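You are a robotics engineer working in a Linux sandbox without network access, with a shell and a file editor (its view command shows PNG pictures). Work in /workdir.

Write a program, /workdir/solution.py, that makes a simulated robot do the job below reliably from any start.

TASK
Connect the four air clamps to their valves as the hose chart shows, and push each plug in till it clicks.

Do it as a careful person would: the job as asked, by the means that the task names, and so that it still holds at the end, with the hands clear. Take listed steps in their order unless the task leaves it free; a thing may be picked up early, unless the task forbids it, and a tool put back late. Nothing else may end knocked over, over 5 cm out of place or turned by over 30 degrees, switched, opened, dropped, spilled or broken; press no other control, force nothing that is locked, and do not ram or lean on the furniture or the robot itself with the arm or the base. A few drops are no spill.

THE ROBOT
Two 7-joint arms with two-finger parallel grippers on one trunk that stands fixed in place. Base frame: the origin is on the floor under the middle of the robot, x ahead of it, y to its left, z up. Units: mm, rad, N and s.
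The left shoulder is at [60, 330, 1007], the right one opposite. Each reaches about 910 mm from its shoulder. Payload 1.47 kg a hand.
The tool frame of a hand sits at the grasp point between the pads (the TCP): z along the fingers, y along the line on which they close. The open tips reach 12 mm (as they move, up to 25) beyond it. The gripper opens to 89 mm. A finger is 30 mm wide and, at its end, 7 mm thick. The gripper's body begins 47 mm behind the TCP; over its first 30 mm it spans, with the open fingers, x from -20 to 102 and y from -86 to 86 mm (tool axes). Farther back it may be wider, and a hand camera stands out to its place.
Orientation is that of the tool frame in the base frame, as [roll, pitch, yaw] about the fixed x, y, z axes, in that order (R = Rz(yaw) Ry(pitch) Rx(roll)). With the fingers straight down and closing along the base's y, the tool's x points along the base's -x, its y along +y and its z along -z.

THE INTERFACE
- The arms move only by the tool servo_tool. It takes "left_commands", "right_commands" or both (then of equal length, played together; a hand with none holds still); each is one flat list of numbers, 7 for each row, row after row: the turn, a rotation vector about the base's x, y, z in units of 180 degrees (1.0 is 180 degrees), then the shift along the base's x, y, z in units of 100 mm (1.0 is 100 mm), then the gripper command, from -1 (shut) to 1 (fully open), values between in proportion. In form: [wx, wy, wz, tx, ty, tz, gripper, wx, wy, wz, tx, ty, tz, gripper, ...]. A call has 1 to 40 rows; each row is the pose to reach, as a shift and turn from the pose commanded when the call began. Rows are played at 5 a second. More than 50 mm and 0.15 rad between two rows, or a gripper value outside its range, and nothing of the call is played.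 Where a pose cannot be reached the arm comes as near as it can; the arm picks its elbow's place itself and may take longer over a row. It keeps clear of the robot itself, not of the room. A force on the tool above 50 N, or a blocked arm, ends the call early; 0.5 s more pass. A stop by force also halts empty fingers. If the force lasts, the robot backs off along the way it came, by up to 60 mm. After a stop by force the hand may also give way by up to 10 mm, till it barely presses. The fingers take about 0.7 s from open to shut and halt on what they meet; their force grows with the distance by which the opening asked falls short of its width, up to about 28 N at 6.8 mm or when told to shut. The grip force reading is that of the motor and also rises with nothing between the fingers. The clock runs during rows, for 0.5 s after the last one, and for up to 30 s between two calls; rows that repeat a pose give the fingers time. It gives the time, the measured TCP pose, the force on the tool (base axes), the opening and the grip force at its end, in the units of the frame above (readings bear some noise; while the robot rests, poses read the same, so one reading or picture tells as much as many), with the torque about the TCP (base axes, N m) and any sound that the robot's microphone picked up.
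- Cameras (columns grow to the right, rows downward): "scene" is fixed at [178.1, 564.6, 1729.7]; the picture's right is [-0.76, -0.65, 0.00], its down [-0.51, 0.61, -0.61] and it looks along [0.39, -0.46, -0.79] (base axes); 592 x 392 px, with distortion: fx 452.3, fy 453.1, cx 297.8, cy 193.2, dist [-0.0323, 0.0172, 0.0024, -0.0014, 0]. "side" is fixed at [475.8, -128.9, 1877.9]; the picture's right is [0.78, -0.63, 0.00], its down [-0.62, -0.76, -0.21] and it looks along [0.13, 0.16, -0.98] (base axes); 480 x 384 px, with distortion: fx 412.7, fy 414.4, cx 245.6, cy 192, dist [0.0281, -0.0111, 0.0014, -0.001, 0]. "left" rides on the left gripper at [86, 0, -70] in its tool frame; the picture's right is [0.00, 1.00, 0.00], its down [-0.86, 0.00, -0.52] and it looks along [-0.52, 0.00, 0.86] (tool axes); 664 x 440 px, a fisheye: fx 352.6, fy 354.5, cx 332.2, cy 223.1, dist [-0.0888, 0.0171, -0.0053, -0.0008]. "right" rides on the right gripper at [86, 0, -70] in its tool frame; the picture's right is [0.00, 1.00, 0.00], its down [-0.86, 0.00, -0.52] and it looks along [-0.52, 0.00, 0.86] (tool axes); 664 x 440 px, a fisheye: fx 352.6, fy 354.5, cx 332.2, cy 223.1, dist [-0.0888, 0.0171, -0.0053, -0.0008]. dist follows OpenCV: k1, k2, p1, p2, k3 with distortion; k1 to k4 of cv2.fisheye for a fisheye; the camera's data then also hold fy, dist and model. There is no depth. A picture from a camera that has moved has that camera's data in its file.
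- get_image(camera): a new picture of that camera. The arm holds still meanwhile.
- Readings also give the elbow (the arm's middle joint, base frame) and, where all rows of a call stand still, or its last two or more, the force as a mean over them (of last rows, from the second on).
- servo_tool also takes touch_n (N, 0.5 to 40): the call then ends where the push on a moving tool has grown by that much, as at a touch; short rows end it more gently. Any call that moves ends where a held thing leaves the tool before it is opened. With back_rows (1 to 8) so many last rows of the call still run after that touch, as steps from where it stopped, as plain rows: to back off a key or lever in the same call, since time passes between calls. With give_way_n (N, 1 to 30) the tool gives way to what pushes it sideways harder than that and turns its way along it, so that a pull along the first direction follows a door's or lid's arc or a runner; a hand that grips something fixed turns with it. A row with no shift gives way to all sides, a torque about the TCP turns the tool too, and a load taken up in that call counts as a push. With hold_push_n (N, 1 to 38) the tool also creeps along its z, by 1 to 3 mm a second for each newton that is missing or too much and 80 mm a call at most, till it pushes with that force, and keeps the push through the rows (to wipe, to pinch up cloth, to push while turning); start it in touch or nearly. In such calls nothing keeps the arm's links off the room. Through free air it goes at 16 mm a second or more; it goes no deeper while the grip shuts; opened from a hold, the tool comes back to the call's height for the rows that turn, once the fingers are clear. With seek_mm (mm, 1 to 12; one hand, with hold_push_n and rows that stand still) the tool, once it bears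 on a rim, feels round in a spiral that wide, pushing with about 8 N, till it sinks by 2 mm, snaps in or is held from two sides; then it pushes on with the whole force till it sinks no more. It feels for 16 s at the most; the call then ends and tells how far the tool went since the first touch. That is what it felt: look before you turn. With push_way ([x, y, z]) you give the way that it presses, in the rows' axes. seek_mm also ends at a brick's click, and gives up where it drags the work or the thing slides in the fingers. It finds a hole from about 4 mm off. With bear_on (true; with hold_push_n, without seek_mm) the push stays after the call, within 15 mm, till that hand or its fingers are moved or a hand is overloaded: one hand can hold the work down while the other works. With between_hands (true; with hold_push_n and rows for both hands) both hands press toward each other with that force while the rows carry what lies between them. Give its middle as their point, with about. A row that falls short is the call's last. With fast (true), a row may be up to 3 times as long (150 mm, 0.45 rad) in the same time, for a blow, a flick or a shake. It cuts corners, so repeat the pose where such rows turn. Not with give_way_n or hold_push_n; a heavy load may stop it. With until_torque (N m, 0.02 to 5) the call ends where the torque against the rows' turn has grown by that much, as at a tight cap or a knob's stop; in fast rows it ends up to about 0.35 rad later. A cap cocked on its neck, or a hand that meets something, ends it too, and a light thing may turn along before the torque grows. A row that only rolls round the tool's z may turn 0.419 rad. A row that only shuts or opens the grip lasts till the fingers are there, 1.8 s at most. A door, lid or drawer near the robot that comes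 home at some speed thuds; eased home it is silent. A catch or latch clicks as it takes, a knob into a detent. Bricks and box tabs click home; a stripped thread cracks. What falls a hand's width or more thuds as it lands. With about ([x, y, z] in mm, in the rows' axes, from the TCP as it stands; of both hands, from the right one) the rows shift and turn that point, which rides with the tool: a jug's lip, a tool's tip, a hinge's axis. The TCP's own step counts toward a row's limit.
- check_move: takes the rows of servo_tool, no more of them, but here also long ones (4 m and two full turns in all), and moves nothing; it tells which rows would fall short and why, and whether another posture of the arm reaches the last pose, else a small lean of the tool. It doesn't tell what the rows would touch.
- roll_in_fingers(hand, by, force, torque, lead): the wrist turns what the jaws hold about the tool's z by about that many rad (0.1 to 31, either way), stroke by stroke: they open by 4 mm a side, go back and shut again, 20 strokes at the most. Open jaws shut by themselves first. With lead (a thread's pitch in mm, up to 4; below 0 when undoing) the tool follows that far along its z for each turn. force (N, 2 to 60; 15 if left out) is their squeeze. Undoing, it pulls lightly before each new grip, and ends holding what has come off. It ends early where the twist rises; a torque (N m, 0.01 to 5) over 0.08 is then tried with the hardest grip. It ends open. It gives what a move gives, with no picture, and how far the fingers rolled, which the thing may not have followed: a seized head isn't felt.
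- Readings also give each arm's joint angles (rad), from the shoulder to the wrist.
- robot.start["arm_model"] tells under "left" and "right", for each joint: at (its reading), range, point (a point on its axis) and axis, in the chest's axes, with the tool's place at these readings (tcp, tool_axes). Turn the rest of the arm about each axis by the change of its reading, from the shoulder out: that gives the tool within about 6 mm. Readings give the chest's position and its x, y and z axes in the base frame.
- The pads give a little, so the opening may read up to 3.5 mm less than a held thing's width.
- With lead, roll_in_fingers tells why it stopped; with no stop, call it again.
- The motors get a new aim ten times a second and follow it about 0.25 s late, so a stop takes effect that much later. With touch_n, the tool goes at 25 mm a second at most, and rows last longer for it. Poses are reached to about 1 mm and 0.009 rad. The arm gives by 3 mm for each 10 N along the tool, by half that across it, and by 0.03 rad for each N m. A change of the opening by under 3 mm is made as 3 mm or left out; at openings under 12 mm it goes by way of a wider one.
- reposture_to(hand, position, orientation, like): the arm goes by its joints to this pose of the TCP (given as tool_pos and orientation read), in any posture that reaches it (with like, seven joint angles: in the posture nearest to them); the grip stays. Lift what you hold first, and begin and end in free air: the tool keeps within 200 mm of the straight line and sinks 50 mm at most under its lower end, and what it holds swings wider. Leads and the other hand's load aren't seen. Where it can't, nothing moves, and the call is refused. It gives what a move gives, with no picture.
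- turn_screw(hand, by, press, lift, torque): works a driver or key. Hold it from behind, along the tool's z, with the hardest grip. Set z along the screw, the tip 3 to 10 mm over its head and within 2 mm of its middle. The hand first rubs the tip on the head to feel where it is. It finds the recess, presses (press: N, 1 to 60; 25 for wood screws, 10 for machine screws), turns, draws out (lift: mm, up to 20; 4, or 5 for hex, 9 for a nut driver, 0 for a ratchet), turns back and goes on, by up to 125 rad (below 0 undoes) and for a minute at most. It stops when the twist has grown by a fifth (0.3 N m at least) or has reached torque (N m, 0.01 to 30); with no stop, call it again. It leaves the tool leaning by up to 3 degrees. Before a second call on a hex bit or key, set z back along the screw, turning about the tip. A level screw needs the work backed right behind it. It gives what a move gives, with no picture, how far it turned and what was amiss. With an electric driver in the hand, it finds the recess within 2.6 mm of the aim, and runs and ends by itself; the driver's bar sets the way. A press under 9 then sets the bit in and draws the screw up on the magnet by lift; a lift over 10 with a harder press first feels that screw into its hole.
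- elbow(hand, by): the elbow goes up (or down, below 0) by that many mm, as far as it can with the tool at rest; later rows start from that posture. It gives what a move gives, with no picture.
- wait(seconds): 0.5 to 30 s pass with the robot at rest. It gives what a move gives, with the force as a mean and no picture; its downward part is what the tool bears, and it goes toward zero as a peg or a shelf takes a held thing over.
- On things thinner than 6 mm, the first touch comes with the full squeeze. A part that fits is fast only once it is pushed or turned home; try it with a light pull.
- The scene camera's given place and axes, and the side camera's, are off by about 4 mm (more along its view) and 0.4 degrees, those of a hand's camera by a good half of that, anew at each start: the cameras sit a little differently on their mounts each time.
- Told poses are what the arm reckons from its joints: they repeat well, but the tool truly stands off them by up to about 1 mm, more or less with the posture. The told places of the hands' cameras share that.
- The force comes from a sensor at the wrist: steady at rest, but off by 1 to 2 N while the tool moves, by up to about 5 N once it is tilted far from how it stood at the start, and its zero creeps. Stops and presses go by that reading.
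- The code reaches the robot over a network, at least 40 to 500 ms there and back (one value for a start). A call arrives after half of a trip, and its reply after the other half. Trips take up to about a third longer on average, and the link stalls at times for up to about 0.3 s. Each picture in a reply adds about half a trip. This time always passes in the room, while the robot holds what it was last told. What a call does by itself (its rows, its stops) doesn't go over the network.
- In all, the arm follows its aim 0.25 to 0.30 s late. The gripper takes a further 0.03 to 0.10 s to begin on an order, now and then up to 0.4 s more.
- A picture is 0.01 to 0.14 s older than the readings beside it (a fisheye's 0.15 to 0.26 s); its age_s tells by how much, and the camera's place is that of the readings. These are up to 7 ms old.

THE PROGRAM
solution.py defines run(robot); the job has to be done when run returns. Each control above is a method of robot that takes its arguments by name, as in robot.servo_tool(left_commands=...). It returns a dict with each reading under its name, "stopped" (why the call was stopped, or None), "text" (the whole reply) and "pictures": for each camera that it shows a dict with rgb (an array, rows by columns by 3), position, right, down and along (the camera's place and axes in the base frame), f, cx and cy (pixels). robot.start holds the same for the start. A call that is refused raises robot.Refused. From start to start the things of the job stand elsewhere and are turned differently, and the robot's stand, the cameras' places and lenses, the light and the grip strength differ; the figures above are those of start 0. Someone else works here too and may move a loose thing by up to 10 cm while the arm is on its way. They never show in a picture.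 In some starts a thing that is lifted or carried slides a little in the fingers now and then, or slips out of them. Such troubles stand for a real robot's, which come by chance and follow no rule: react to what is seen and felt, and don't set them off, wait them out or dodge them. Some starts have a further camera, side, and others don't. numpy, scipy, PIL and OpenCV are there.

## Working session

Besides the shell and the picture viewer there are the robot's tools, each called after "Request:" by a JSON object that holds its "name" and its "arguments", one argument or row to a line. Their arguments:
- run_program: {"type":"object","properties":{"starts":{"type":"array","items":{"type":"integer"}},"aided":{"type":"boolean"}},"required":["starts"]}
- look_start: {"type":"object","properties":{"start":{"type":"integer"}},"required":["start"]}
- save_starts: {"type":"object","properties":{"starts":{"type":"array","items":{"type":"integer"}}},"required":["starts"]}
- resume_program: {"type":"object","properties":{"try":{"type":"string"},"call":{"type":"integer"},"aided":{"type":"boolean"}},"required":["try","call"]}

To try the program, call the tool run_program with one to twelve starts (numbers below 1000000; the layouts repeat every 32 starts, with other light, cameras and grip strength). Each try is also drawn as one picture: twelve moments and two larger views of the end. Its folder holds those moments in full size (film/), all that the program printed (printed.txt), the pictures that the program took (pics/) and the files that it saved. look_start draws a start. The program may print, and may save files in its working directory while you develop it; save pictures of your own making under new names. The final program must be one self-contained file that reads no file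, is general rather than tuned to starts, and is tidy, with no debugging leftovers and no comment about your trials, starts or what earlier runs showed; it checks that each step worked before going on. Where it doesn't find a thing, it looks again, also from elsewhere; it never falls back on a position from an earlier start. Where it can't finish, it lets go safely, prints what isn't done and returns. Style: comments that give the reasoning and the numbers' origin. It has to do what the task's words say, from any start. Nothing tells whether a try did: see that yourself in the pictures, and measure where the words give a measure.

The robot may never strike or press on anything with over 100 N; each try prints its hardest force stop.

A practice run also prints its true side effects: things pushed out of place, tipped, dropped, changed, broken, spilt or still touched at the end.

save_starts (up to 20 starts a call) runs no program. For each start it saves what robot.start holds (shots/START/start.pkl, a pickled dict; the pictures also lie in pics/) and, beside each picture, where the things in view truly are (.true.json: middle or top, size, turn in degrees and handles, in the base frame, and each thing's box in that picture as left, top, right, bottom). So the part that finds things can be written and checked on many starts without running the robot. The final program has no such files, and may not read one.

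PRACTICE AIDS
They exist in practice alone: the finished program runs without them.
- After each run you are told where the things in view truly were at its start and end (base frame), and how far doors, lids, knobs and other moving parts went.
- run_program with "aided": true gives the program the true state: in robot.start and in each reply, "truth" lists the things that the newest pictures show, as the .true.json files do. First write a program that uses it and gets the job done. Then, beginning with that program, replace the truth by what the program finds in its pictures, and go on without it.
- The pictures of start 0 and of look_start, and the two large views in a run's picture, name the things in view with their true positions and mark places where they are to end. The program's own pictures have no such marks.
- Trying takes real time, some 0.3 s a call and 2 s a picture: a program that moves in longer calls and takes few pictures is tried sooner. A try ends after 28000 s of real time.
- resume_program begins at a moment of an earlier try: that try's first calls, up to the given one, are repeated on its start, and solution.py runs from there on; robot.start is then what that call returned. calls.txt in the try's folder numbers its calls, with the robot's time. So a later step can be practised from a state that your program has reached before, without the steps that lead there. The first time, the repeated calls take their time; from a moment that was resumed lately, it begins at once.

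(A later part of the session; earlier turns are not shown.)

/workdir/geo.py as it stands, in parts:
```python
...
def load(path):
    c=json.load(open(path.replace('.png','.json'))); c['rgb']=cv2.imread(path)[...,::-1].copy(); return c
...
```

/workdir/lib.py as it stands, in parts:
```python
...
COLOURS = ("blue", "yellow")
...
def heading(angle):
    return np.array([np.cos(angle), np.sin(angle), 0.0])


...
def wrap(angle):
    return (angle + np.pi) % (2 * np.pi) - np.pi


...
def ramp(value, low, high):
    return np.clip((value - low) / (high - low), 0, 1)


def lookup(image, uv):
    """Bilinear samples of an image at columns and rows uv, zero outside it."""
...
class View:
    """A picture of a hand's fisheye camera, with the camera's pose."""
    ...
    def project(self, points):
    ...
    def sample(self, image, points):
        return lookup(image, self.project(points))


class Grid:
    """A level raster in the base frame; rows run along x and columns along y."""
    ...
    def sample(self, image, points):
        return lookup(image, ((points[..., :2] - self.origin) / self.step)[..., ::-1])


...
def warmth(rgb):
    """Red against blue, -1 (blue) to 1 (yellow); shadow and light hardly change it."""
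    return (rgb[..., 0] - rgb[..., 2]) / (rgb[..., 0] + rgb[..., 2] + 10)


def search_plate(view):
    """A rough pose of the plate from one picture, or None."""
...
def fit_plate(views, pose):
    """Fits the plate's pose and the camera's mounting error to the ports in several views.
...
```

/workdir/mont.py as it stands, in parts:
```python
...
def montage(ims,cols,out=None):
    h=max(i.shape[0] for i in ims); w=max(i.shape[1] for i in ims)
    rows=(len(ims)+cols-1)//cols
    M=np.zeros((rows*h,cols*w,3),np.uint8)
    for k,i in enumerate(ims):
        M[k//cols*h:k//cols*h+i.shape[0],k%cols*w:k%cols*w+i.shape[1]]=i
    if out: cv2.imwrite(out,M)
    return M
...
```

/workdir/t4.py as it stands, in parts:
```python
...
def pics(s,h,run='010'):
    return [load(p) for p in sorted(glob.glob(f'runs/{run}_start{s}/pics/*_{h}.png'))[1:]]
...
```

View /workdir/v/a.png

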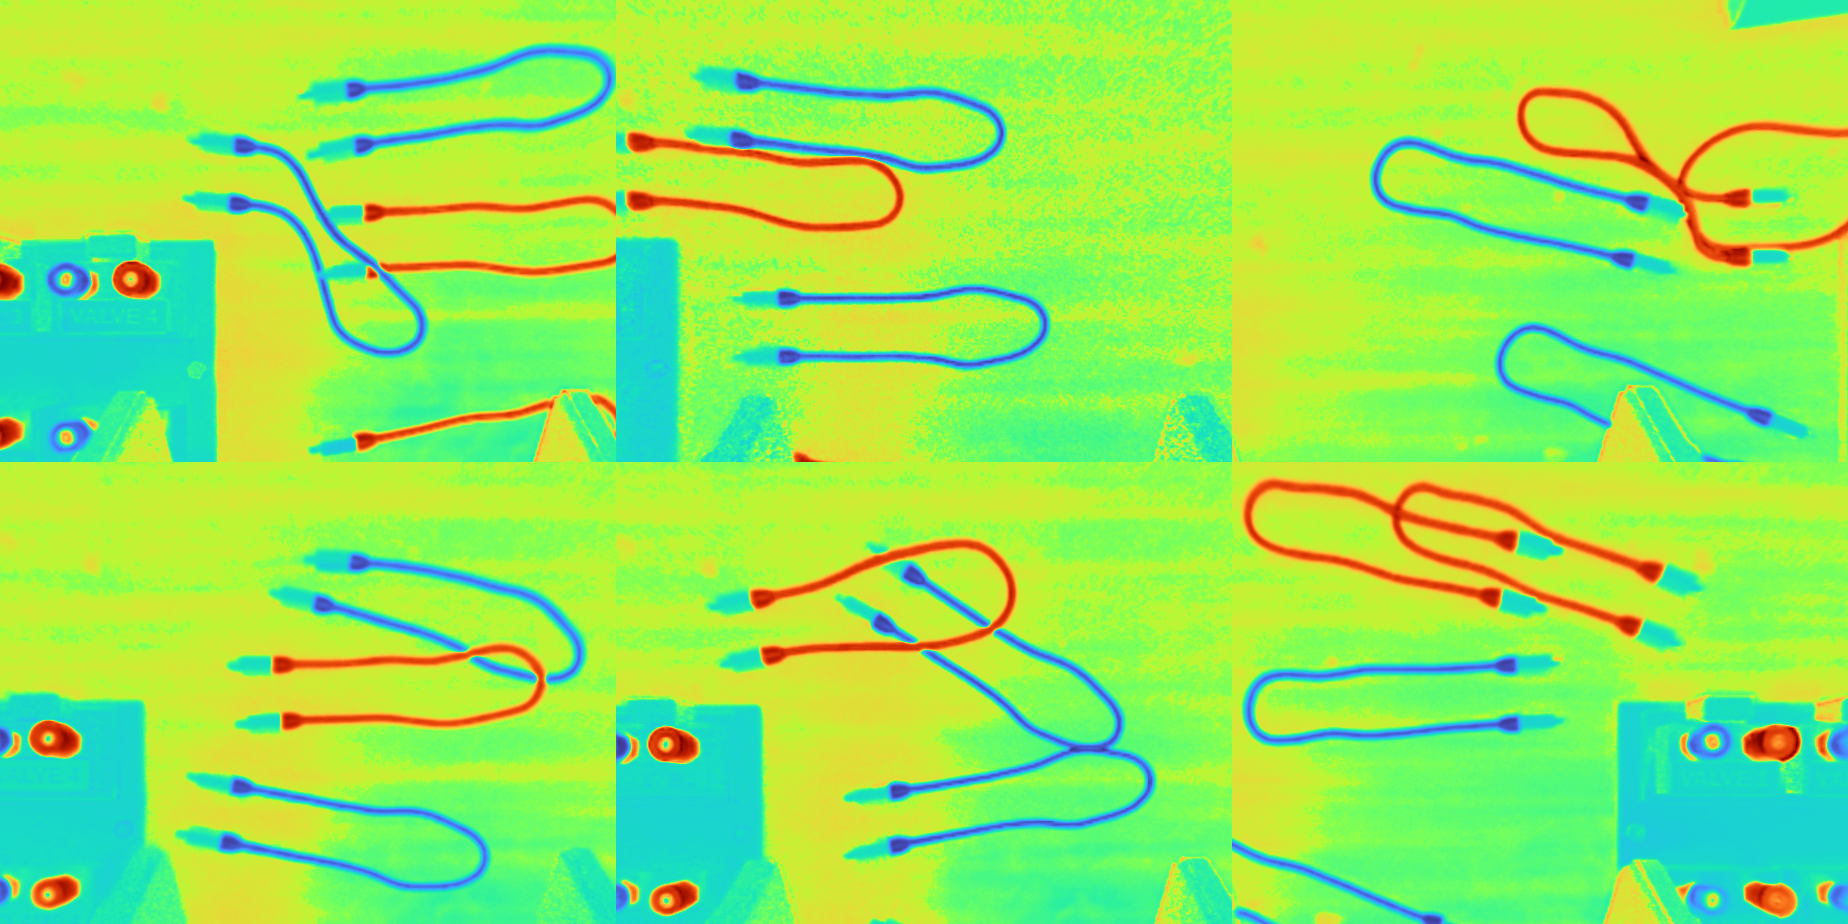

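```bash
cd /workdir && cat > src/c_bench.py <<'E'


# ------------------------------------------------- plugs and hoses on the bench

# A plug, measured from pictures (mm). Lengths count from its neck, where the
# coloured boot meets the steel hexagon; the nipple is the last 9 mm.
PLUG_TIP, PLUG_HEX, PLUG_BOOT = 32.0, 23.0, 12.0
PLUG_AXIS = 5.5             # a lying plug's axis over the bench
HOSE_LENGTH = 350.0         # from boot to boot
HOSE_STEP = 5.0             # hoses are traced in steps of this length


class Plug:
    """A plug that lies on the bench."""

    def __init__(self, colour, neck, angle, score):
        self.colour, self.neck, self.angle, self.score = colour, neck, angle, score
        self.way, self.side = heading(angle), heading(angle + np.pi / 2)

    def at(self, along, across=0.0):
        return self.neck + np.multiply.outer(along, self.way) + np.multiply.outer(across, self.side)

    def distance(self, other):
        """How far the two ends lie from those of another plug, on average."""
        ends = np.array([-PLUG_BOOT, PLUG_TIP])
        return np.linalg.norm(self.at(ends) - other.at(ends), axis=1).mean()


def lattice(along, across):
    return np.array(list(itertools.product(along, across)), float)


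BOOT_SPOTS = np.r_[lattice((-2.5, -4.5, -6.5), (-3, 0, 3)), lattice((-9,), (-2, 2))]
HEX_SPOTS = lattice(np.arange(3, 22, 3), (-3.5, 0, 3.5))
FLANK_SPOTS = lattice(np.arange(3, 22, 3), (-10, 10))
TAIL_SPOTS = lattice((-12, -15, -18), (0,))


class Map:
    """The bench from above, from pictures that were all taken from one point."""

    def __init__(self, views, plate, x, y, step=1.0):
        self.plate, self.eye = plate, views[0].pos
        self.grid = Grid(x, y, plate.bench + PLUG_AXIS, step)
        local = plate.local(self.grid.points)
        self.on_plate = (np.abs(local[..., 0] + 33) < 108) & (np.abs(local[..., 1]) < 170)
        rgb = np.zeros(local.shape, np.float32)
        quality = np.zeros(local.shape[:2])
        for view in views:
            uv = view.project(self.grid.points)
            colours, margin = lookup(view.rgb, uv), self.margin(uv, len(views) > 1)
            # Most of what is in view is bench; dividing by it takes out the colour cast.
            lit = (margin > 0) & ~self.on_plate & (colours.sum(-1) > 150)
            if lit.any():
                better = margin > quality
                rgb[better] = (150 * colours / np.median(colours[lit], 0))[better]
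                quality = np.maximum(quality, margin)
        # Against the bench, steel reads -0.12, a blue boot -0.55 and a yellow one 0.6.
        self.rgb, self.tint = rgb, warmth(rgb)
        self.colour = {"blue": ramp(-self.tint, 0.16, 0.45), "yellow": ramp(self.tint, 0.05, 0.45)}
        soft = cv2.GaussianBlur(self.tint, (0, 0), 0.7 / step)
        self.steel = ramp(-soft, 0.03, 0.08) * (1 - ramp(-soft, 0.18, 0.26))
        bare = (np.abs(soft) < 0.08) & (rgb.mean(-1) > 70) & ~self.on_plate
        self.room = step * cv2.distanceTransform(bare.astype(np.uint8), cv2.DIST_L2, 5)

    @staticmethod
    def margin(uv, fingers_open):
        """Pixels to the picture's rim, its dark corners or the open fingers."""
        u, v = np.abs(uv[..., 0] - 332), uv[..., 1]
        margin = np.minimum(np.minimum(v, 420 - v), 325 - np.hypot(u, v - 223))
        return np.minimum(margin, np.maximum(265 - v, 105 - u)) if fingers_open else margin

    def spots(self, image, poses, spots):
        """The image's mean over spots in a plug's own axes, for poses (x, y, angle)."""
        cos, sin = np.cos(poses[..., 2:]), np.sin(poses[..., 2:])
        points = np.stack([poses[..., :1] + cos * spots[:, 0] - sin * spots[:, 1],
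                           poses[..., 1:2] + sin * spots[:, 0] + cos * spots[:, 1]], -1)
        return self.grid.sample(image, points).mean(-1)

    def plug_scores(self, colour, poses):
        paint = self.colour[colour]
        return (self.spots(paint, poses, BOOT_SPOTS) * self.spots(self.steel, poses, HEX_SPOTS)
                * (1 - 0.8 * self.spots(self.steel, poses, FLANK_SPOTS))
                * (0.7 + 0.3 * self.spots(paint, poses, TAIL_SPOTS)))

    def settle(self, colour, pose):
        """Refines a plug's pose on its edges: the flanks, and the boot's face."""
        paint = self.colour[colour]
        body = ramp(np.abs(self.tint), 0.01, 0.12)
        lengths = np.arange(3, 22, 2)
        for size in (1.0, 0.5, 0.25):
            steps = np.array(list(itertools.product(range(-2, 3), repeat=3))) * size * [0.8, 0.8, 0.04]
            poses = pose + steps
            fit = (self.spots(body, poses, lattice(lengths, (-5, -4, 4, 5)))
                   - self.spots(body, poses, lattice(lengths, (-8.5, -7.5, 7.5, 8.5)))
                   + self.spots(paint, poses, lattice((-1, -2), (-3.5, -2, 0, 2, 3.5)))
                   - self.spots(paint, poses, lattice((1, 2), (-3.5, -2, 0, 2, 3.5)))
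                   + self.spots(paint, poses, lattice((-4, -7, -10), (-2.5, 2.5))))
            pose = poses[fit.argmax()]
        neck = np.array([pose[0], pose[1], self.plate.bench + PLUG_AXIS])
        # The boot's face is seen at its top, 4.5 mm over the axis: take out that parallax.
        sight, way = self.eye - neck, heading(pose[2])
        return neck + way * 4.5 * (sight @ way) / sight[2], wrap(pose[2])

    def plugs(self, least=0.25):
        """The plugs on the bench, the clearest first."""
        offsets = np.array(list(itertools.product((-2, 0, 2), (-2, 0, 2), np.arange(0, 2 * np.pi, 0.1))))
        offsets[:, :2] += 4.5 * np.stack([np.cos(offsets[:, 2]), np.sin(offsets[:, 2])], 1)
        found = []
        for colour in COLOURS:
            # Boots are the places where the colour is wider than a hose.
            wide = cv2.GaussianBlur(self.colour[colour], (0, 0), 3 / self.grid.step)
            window = np.ones((int(5 / self.grid.step),) * 2)
            peaks = (wide > 0.4) & (wide == cv2.dilate(wide, window)) & ~self.on_plate
            for x, y, _ in self.grid.points[peaks]:
                poses = offsets + [x, y, 0]
                scores = self.plug_scores(colour, poses)
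                if scores.max() > least:
                    found.append((scores.max(), colour, poses[scores.argmax()]))
        plugs = []
        for score, colour, pose in sorted(found, key=lambda f: -f[0]):
            middle = pose[:2] + 10 * heading(pose[2])[:2]
            if all(np.linalg.norm(plug.at(10)[:2] - middle) > 10 for plug in plugs):
                plugs.append(Plug(colour, *self.settle(colour, pose), score))
        return plugs

    def trace(self, plug, ends):
        """Follows the hose from a plug's boot, by a beam search that favours gentle bends.

        Returns the cheapest path to each of the plugs in ends as (cost, points)
        or None, and the best guess of the whole course.
        """
        own = cv2.GaussianBlur(self.colour[plug.colour], (0, 0), 1.0)
        # Where the other colour crosses, the hose may well run underneath.
        cover = self.colour[COLOURS[1 - COLOURS.index(plug.colour)]]
        toll = 1 - np.maximum(ramp(own, 0.05, 0.7), 0.6 * ramp(cv2.dilate(cover, np.ones((3, 3))), 0, 0.5))
        bends = np.radians([0, -4, 4, -9, 9, -15, 15, -22, 22, -31, 31])
        paths = plug.at(-PLUG_BOOT)[None, None, :2]
        angles, costs, last_bends = np.array([plug.angle + np.pi]), np.zeros(1), np.zeros(1)
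        arrivals = [None] * len(ends)
        for count in range(1, int(1.15 * HOSE_LENGTH / HOSE_STEP)):
            new_angles = angles[:, None] + bends
            strides = HOSE_STEP * np.stack([np.cos(new_angles), np.sin(new_angles)], -1)
            points = paths[:, -1:] + strides
            new_costs = (costs[:, None] + 1 - self.grid.sample(1 - toll, points) + 1.5 * bends ** 2
                         + 1.5 * (bends - last_bends[:, None]) ** 2).ravel()
            order = np.argsort(new_costs)
            cells = np.rint(np.c_[points.reshape(-1, 2) / 2, new_angles.ravel() / 0.15]) @ [1, 2048, 2048 ** 2]
            keep = order[np.sort(np.unique(cells[order], return_index=True)[1])[:250]]
            paths = np.concatenate([paths[keep // len(bends)], points.reshape(-1, 1, 2)[keep]], 1)
            angles, costs, last_bends = new_angles.ravel()[keep], new_costs[keep], bends[keep % len(bends)]
            for i, end in enumerate(ends):
                near = ((np.linalg.norm(paths[:, -1] - end.at(-PLUG_BOOT)[:2], axis=1) < HOSE_STEP)
                        & (np.cos(angles - end.angle) > 0.6))
                cost = costs[near.argmax()] + abs(count * HOSE_STEP - HOSE_LENGTH) / 12
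                if near.any() and (arrivals[i] is None or cost < arrivals[i][0]):
                    arrivals[i] = (cost, paths[near.argmax()])
            if count * HOSE_STEP <= 0.6 * HOSE_LENGTH:
                course = paths[0]
        return arrivals, course
E
cat src/?_*.py > lib.py
cat > dbg.py <<'E'
import cv2, numpy as np
def draw(m,plugs,paths=(),k=1.5):
    im=np.uint8(np.clip(m.rgb*1.2,0,255))[...,::-1].copy(); k=k*m.grid.step; im=cv2.resize(im,None,fx=k,fy=k)[::-1,::-1].copy(); H,W=im.shape[:2]
    def px(p): g=((np.asarray(p)[:2]-m.grid.origin)/m.grid.step+.5)*k; return (int(round(W-g[1]-.5)),int(round(H-g[0]-.5)))
    for p in paths: cv2.polylines(im,[np.array([px(q) for q in p])],False,(0,0,0),1)
    for p in plugs:
        cv2.polylines(im,[np.array([px(p.at(a,l)) for a,l in ((0,-6.3),(23,-6.3),(32,0),(23,6.3),(0,6.3))])],True,(0,0,255),1)
        cv2.putText(im,'%.2f'%p.score,px(p.at(36)),0,.45,(0,90,0),1)
    return im
E
cat > t8.py <<'E'
from lib import *; from t4 import pics; import time; from dbg import *; from mont import montage
np.set_printoptions(precision=2,suppress=True,linewidth=170)
ims=[]
for s in [1,2,4,6,8,10,11,13,19,25,29,31]:
  for h in ('left','right'):
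    V=[View(p) for p in pics(s,h)[:4]]
    pl,mt,n=fit_plate(V,search_plate(V[0]))
    t=time.time(); y=pl.centre[1]; v=View(pics(s,h)[4],mt)
    m=Map([v],pl,(470,940),(y+80,y+500) if h=='left' else (y-500,y-80)); P=m.plugs(); paths=[]; out=[]; t1=time.time()
    for p in P:
        E=[e for e in P if e.colour==p.colour and e is not p]
        A,c=m.trace(p,E); ok=sorted([(a[0],len(a[1])*5-5,a[1]) for a in A if a],key=lambda a:a[0]); out.append([(round(float(a[0]),1),a[1]) for a in ok])
        paths.append(ok[0][2] if ok else c)
    print(s,h[0],len(P),'%.2f %.2f'%(t1-t,time.time()-t1),out); ims.append(draw(m,P,paths,1.15))
montage(ims[:12],4,'v/a.png');montage(ims[12:],4,'v/b.png')
E
python3 t8.py
```

```text
1 l 6 0.11 0.24 [[(10.7, 345)], [(18.6, 350)], [(18.5, 350)], [(10.4, 345)], [(12.4, 345)], [(12.7, 345)]]
1 r 7 0.11 0.28 [[(9.9, 340)], [(9.9, 340)], [(5.4, 345)], [(5.9, 345)], [(27.9, 340)], [], []]
2 l 7 0.12 0.27 [[(14.8, 340)], [(10.1, 350)], [(9.7, 350)], [(12.6, 350)], [(12.0, 350)], [(14.1, 350)], []]
2 r 8 0.12 0.33 [[(16.6, 340)], [(24.7, 250)], [], [], [(16.9, 340)], [(32.7, 350)], [(10.6, 345)], [(10.9, 345)]]
4 l 8 0.15 0.32 [[(7.0, 345)], [(5.4, 350)], [(3.0, 350)], [(6.4, 350)], [(5.5, 350)], [(2.7, 350)], [(4.2, 350)], [(4.5, 350)]]
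4 r 8 0.13 0.31 [[(11.2, 340)], [(14.5, 215)], [(4.6, 345)], [(5.0, 345)], [(4.9, 345)], [(6.1, 345)], [(4.4, 345), (14.0, 215)], [(6.2, 345)]]
6 l 8 0.17 0.40 [[(8.2, 350)], [(8.3, 350)], [], [(2.9, 345)], [(6.2, 345)], [], [(6.2, 345)], [(3.1, 345)]]
6 r 8 0.14 0.35 [[(6.4, 345)], [(6.0, 345)], [(9.7, 345)], [(10.6, 345)], [(7.1, 350)], [(8.9, 345)], [(9.8, 345)], [(7.2, 345)]]
8 l 9 0.16 0.41 [[(2.6, 345)], [(2.9, 345)], [(2.6, 345)], [(2.7, 345)], [(3.8, 340), (6.4, 330), (6.5, 330)], [(8.3, 350)], [(8.1, 350)], [(4.0, 340), (5.1, 360), (5.2, 355)], [(17.7, 260)]]
8 r 7 0.13 0.27 [[], [(29.5, 125)], [(2.7, 345)], [(7.2, 345)], [(7.7, 345)], [(3.2, 345)], []]
10 l 9 0.14 0.37 [[], [(4.8, 345)], [], [(2.6, 345)], [(2.5, 345)], [(3.7, 345)], [(3.4, 345)], [(5.1, 345)], [(25.4, 125)]]
10 r 6 0.13 0.23 [[(17.3, 345)], [], [(17.4, 345)], [(4.1, 345)], [(4.3, 345)], []]
11 l 8 0.13 0.33 [[(20.4, 350)], [(20.2, 350)], [(4.5, 350)], [(5.1, 350)], [(3.7, 350), (15.2, 220)], [(3.9, 345)], [(8.5, 350), (15.0, 220), (18.3, 195)], []]
11 r 8 0.13 0.32 [[(12.9, 350)], [(9.4, 345)], [(12.2, 350)], [], [(5.0, 340)], [(5.0, 340)], [(28.8, 340)], [(9.9, 340)]]
13 l 7 0.14 0.28 [[(4.6, 345)], [(3.4, 345)], [(3.4, 345)], [(4.6, 345)], [], [(16.5, 350)], [(16.8, 350)]]
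13 r 8 0.13 0.31 [[(17.4, 340)], [], [(2.1, 345)], [(1.9, 345)], [(3.1, 345), (6.1, 370)], [(3.5, 345)], [(6.1, 370)], []]
19 l 7 0.16 0.28 [[(2.3, 350)], [(2.7, 345)], [(2.9, 345), (10.4, 245)], [(2.7, 350)], [(2.2, 350)], [(2.4, 345), (10.4, 245)], []]
19 r 9 0.12 0.37 [[(7.5, 340)], [(11.1, 345)], [(4.4, 345), (28.1, 25)], [(7.5, 340)], [(4.2, 345)], [(9.0, 345)], [(8.9, 345)], [(10.7, 345)], [(27.8, 30)]]
25 l 8 0.12 0.32 [[(7.2, 345)], [(9.6, 350)], [(7.1, 345)], [(5.2, 345)], [(13.3, 350)], [(5.7, 345)], [(10.1, 350)], [(12.9, 350)]]
25 r 8 0.12 0.33 [[(15.6, 340)], [], [(9.7, 340)], [], [(15.6, 340)], [(10.1, 345)], [(10.2, 345)], [(10.0, 340)]]
29 l 8 0.13 0.32 [[(3.6, 345)], [(19.6, 345)], [(5.6, 350)], [(5.3, 350)], [(6.2, 345), (14.0, 240)], [(3.5, 345), (14.2, 240)], [], [(5.9, 345)]]
29 r 8 0.14 0.32 [[(2.8, 345)], [(6.2, 345)], [(6.6, 345)], [(3.0, 345)], [(3.4, 345)], [(3.1, 345)], [(2.7, 350)], [(3.1, 350)]]
31 l 8 0.11 0.31 [[(5.7, 340), (6.7, 340), (10.5, 375)], [(5.8, 350), (6.7, 350), (10.1, 370)], [(8.5, 350)], [(5.3, 350), (5.7, 340)], [(9.0, 350)], [(6.6, 350), (7.0, 335)], [(20.4, 345)], [(19.9, 350)]]
31 r 6 0.16 0.25 [[(2.6, 345)], [(3.1, 345)], [(2.6, 345)], [(3.1, 345)], [(3.3, 350)], [(2.8, 350)]]
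```

View /workdir/v/b.png

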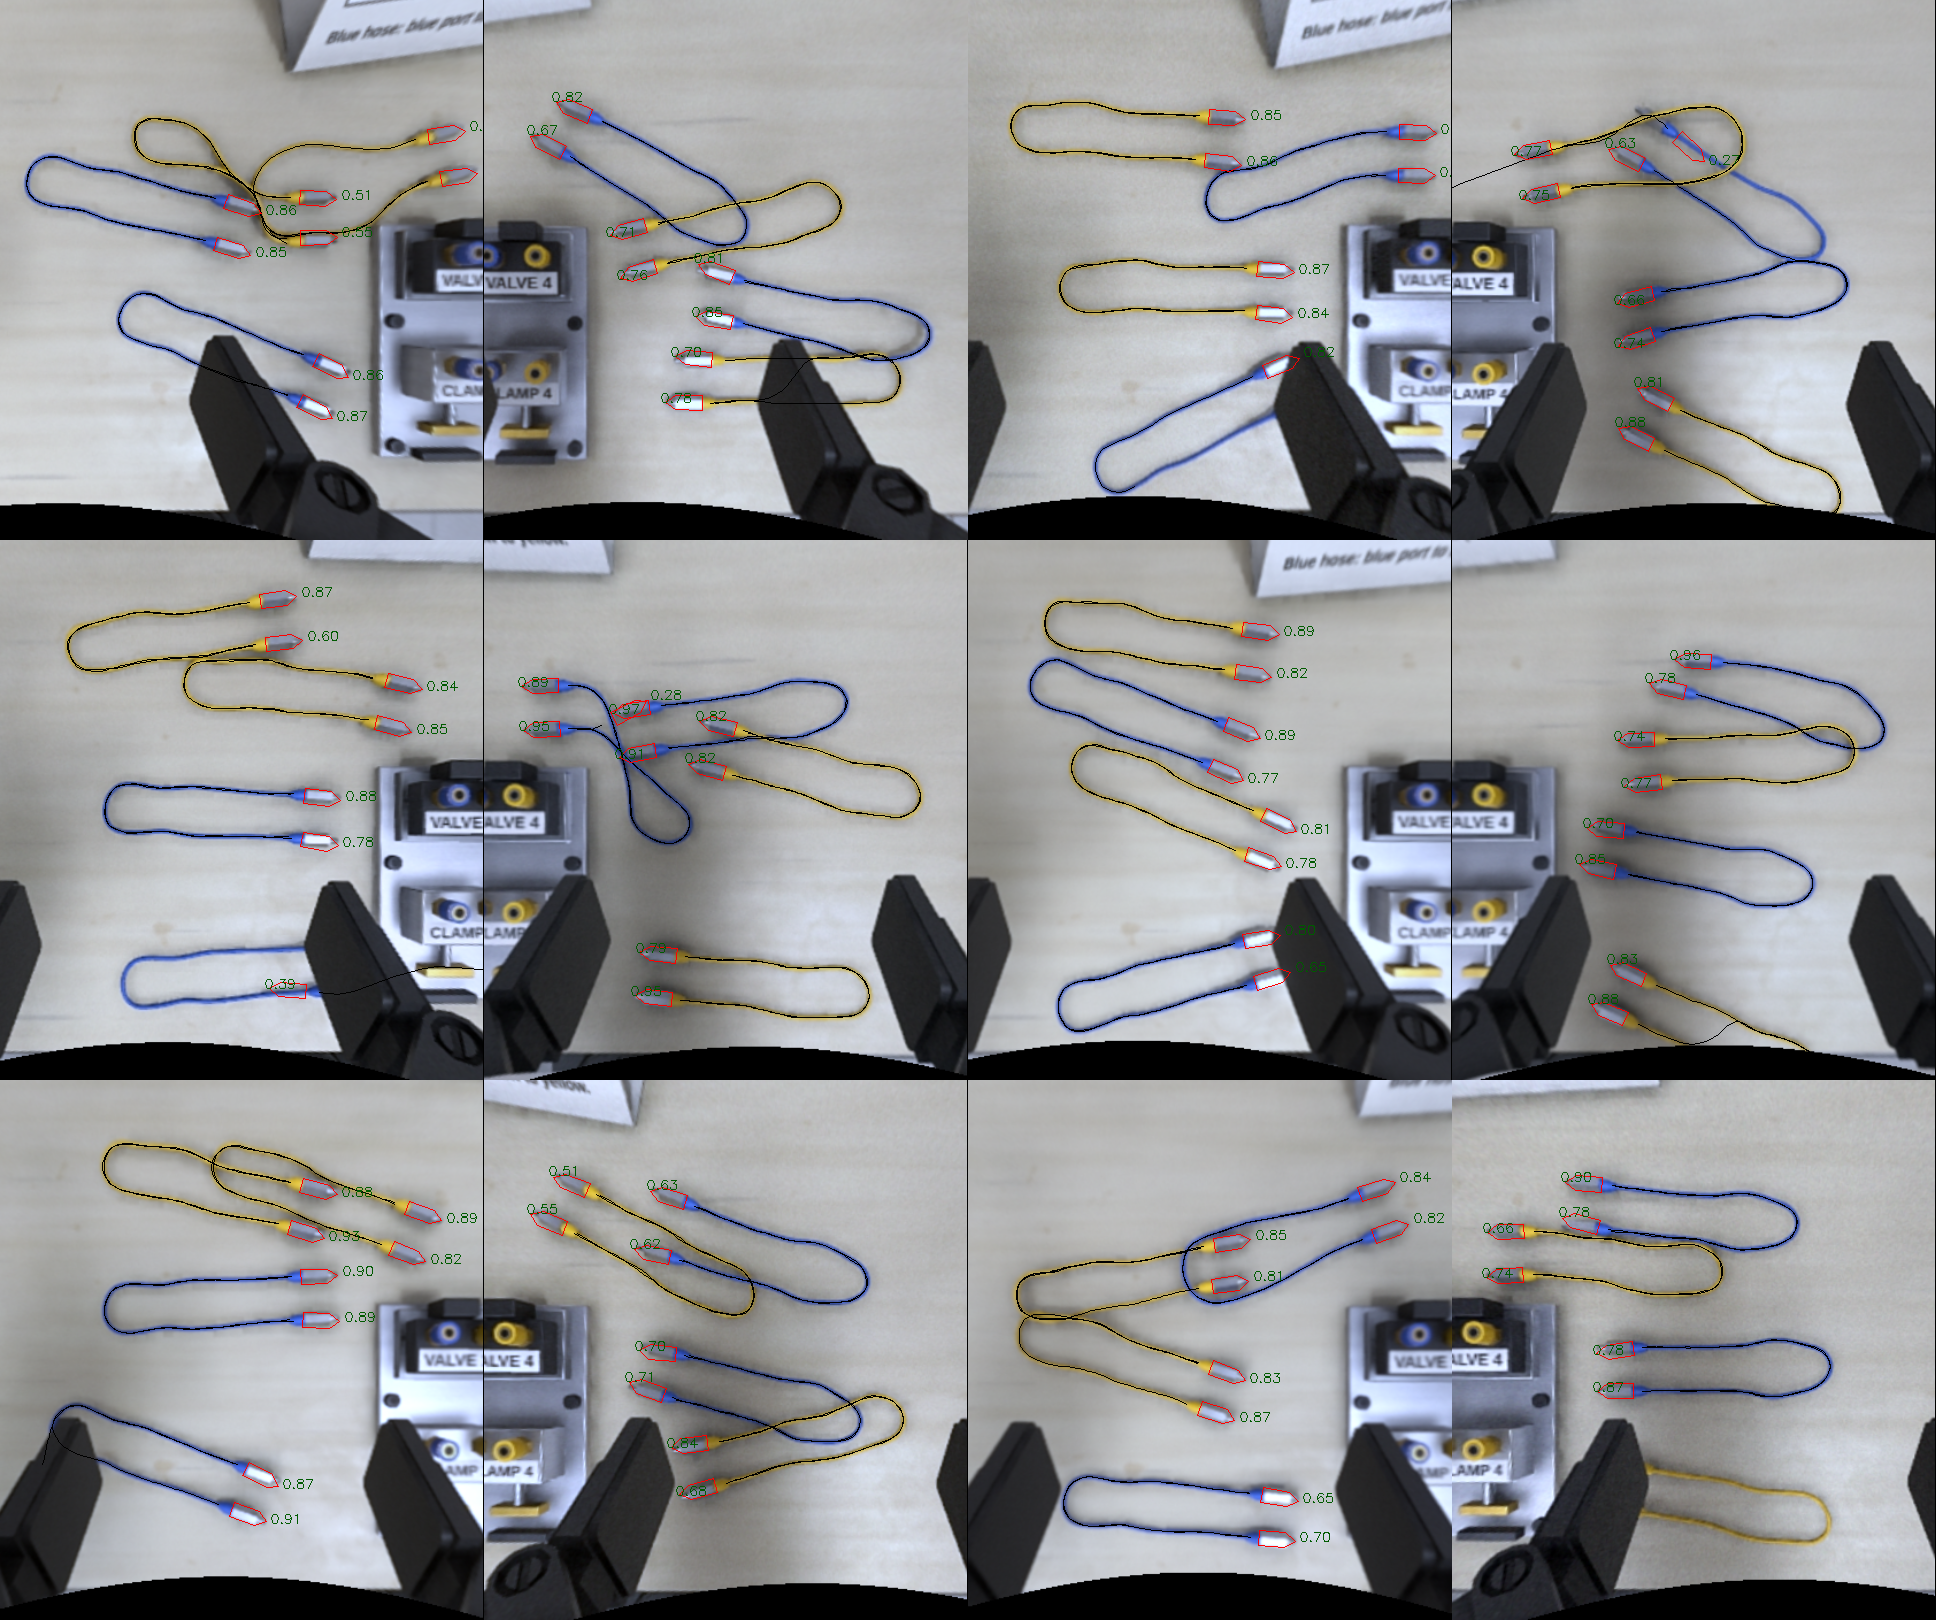

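```bash
cd /workdir && python3 - <<'E'
import re
p='src/c_bench.py'; s=open(p).read()
s=s.replace("HOSE_LENGTH = 350.0 ","HOSE_LENGTH = 345.0 ")
s=s.replace("""        paint = self.colour[colour]
        return (self.spots(paint, poses, BOOT_SPOTS) * self.spots(self.steel, poses, HEX_SPOTS)
                * (1 - 0.8 * self.spots(self.steel, poses, FLANK_SPOTS))
""","""        paint = self.colour[colour]
        # The blurred edge of a blue hose has steel's tint, hence no paint on the hexagon.
        steel = self.spots(self.steel, poses, HEX_SPOTS) - self.spots(paint, poses, HEX_SPOTS)
        return (self.spots(paint, poses, BOOT_SPOTS) * steel
                * (1 - 0.8 * self.spots(self.steel, poses, FLANK_SPOTS))
""")
s=s.replace("""        toll = 1 - np.maximum(ramp(own, 0.05, 0.7), 0.6 * ramp(cv2.dilate(cover, np.ones((3, 3))), 0, 0.5))
""","""        cover = ramp(cv2.dilate(cover, np.ones((3, 3))), 0, 0.5)
        hose = np.maximum(0.85 * ramp(own, 0.02, 0.35) + 0.15 * own, 0.6 * cover)
""").replace("self.grid.sample(1 - toll, points)","self.grid.sample(hose, points)")
open(p,'w').write(s)
E
python3 - <<'E'
import pickle,numpy as np
np.set_printoptions(precision=2,suppress=True,linewidth=170)
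s=pickle.load(open('/workdir/shots/0/start.pkl','rb')); m=s['arm_model']['right']
for k in m: print(k,np.array(m[k]))
print([k for k in s])
E
grep -n "" runs/006_start0/calls.txt | tail -8 | cut -c1-260; tail -12 runs/009_start0/printed.txt | cut -c1-200
```

```text
at [ 1.43 -0.44 -0.86  2.09 -0.34  1.36 -2.44]
range [[-3.05  3.05]
 [-2.02  2.06]
 [-3.05  3.05]
 [-0.05  3.16]
 [-3.05  3.05]
 [-1.66  3.11]
 [-3.05  3.05]]
point [[  60.  -330.     0. ]
 [  60.  -330.     0. ]
 [  43.1 -453.5  265.2]
 [  86.7 -428.   279.8]
 [ 371.  -221.9  280. ]
 [ 371.  -221.9  280. ]
 [ 429.1 -173.1  182.9]]
axis [[ 0.    0.    1.  ]
 [-0.99  0.14  0.  ]
 [-0.06 -0.42  0.91]
 [-0.56  0.77  0.32]
 [ 0.75  0.63 -0.21]
 [-0.64  0.76 -0.  ]
 [ 0.   -0.   -1.  ]]
slides [False False False False False False False]
tcp [ 429.2 -173.3   33.1]
tool_axes [[-1. -0. -0.]
 [-0.  1. -0.]
 [ 0. -0. -1.]]
['stopped', 'text', 'time', 'left_tool_pos', 'left_orientation', 'left_force', 'left_moment', 'left_width', 'left_grasp_force', 'left_joint angles', 'left_elbow', 'right_tool_pos', 'right_orientation', 'right_force', 'right_moment', 'right_width', 'right_grasp_force', 'right_joint angles', 'right_elbow', 'chest position', 'chest axes', 'pictures', 'arm_model']
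81:81 100.2 s servo_tool
82:82 101.5 s servo_tool
83:83 102.8 s servo_tool
84:84 104.1 s servo_tool
85:85 105.5 s servo_tool
86:86 106.8 s servo_tool
87:87 106.9 s get_image
88:88 107.2 s get_image
101.4 [608.0, -58.5, 822.3] [-3.14, 0.518, -3.138] [-1.2, -0.9, 27.3] [0.01, -0.61, 0.03] 11.2 None None
102.3 [608.2, -58.4, 821.9] [-3.141, 0.522, -3.136] [-0.1, -0.4, 28.2] [0.03, -0.65, 0.03] 11.2 None None
103.2 [608.7, -58.5, 821.1] [3.142, 0.523, -3.136] [0.2, -0.4, 28.5] [0.04, -0.67, 0.04] 11.2 None None
104.1 [608.9, -58.6, 819.9] [3.138, 0.52, -3.138] [1.7, -0.1, 29.0] [-0.01, -0.71, 0.02] 11.2 None None
105.0 [608.9, -58.5, 819.7] [-3.138, 0.518, -3.133] [2.6, 0.6, 29.4] [0.05, -0.73, 0.04] 11.2 None None
106.0 [608.7, -58.4, 816.9] [-3.136, 0.518, -3.129] [1.6, 0.9, 29.0] [0.06, -0.75, 0.08] 11.2 None None
106.9 [608.7, -58.4, 816.4] [-3.136, 0.518, -3.131] [1.3, 0.8, 29.5] [0.07, -0.73, 0.06] 11.2 None None
107.8 [608.7, -58.5, 815.4] [-3.138, 0.518, -3.131] [0.7, 0.5, 30.7] [0.08, -0.72, 0.04] 11.2 None None
108.7 [608.9, -58.5, 815.4] [-3.14, 0.511, -3.131] [-0.8, -0.4, 33.6] [0.02, -0.74, 0.0] 11.2 None None
109.6 [608.9, -58.5, 815.4] [-3.14, 0.511, -3.131] [-1.8, -0.9, 35.2] [0.01, -0.72, 0.01] 11.2 None None
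110.5 [608.8, -58.5, 815.4] [-3.14, 0.515, -3.131] [-0.6, -1.2, 37.1] [0.0, -0.73, 0.03] 11.2 None None
pic 1 left real 1.0 None
```

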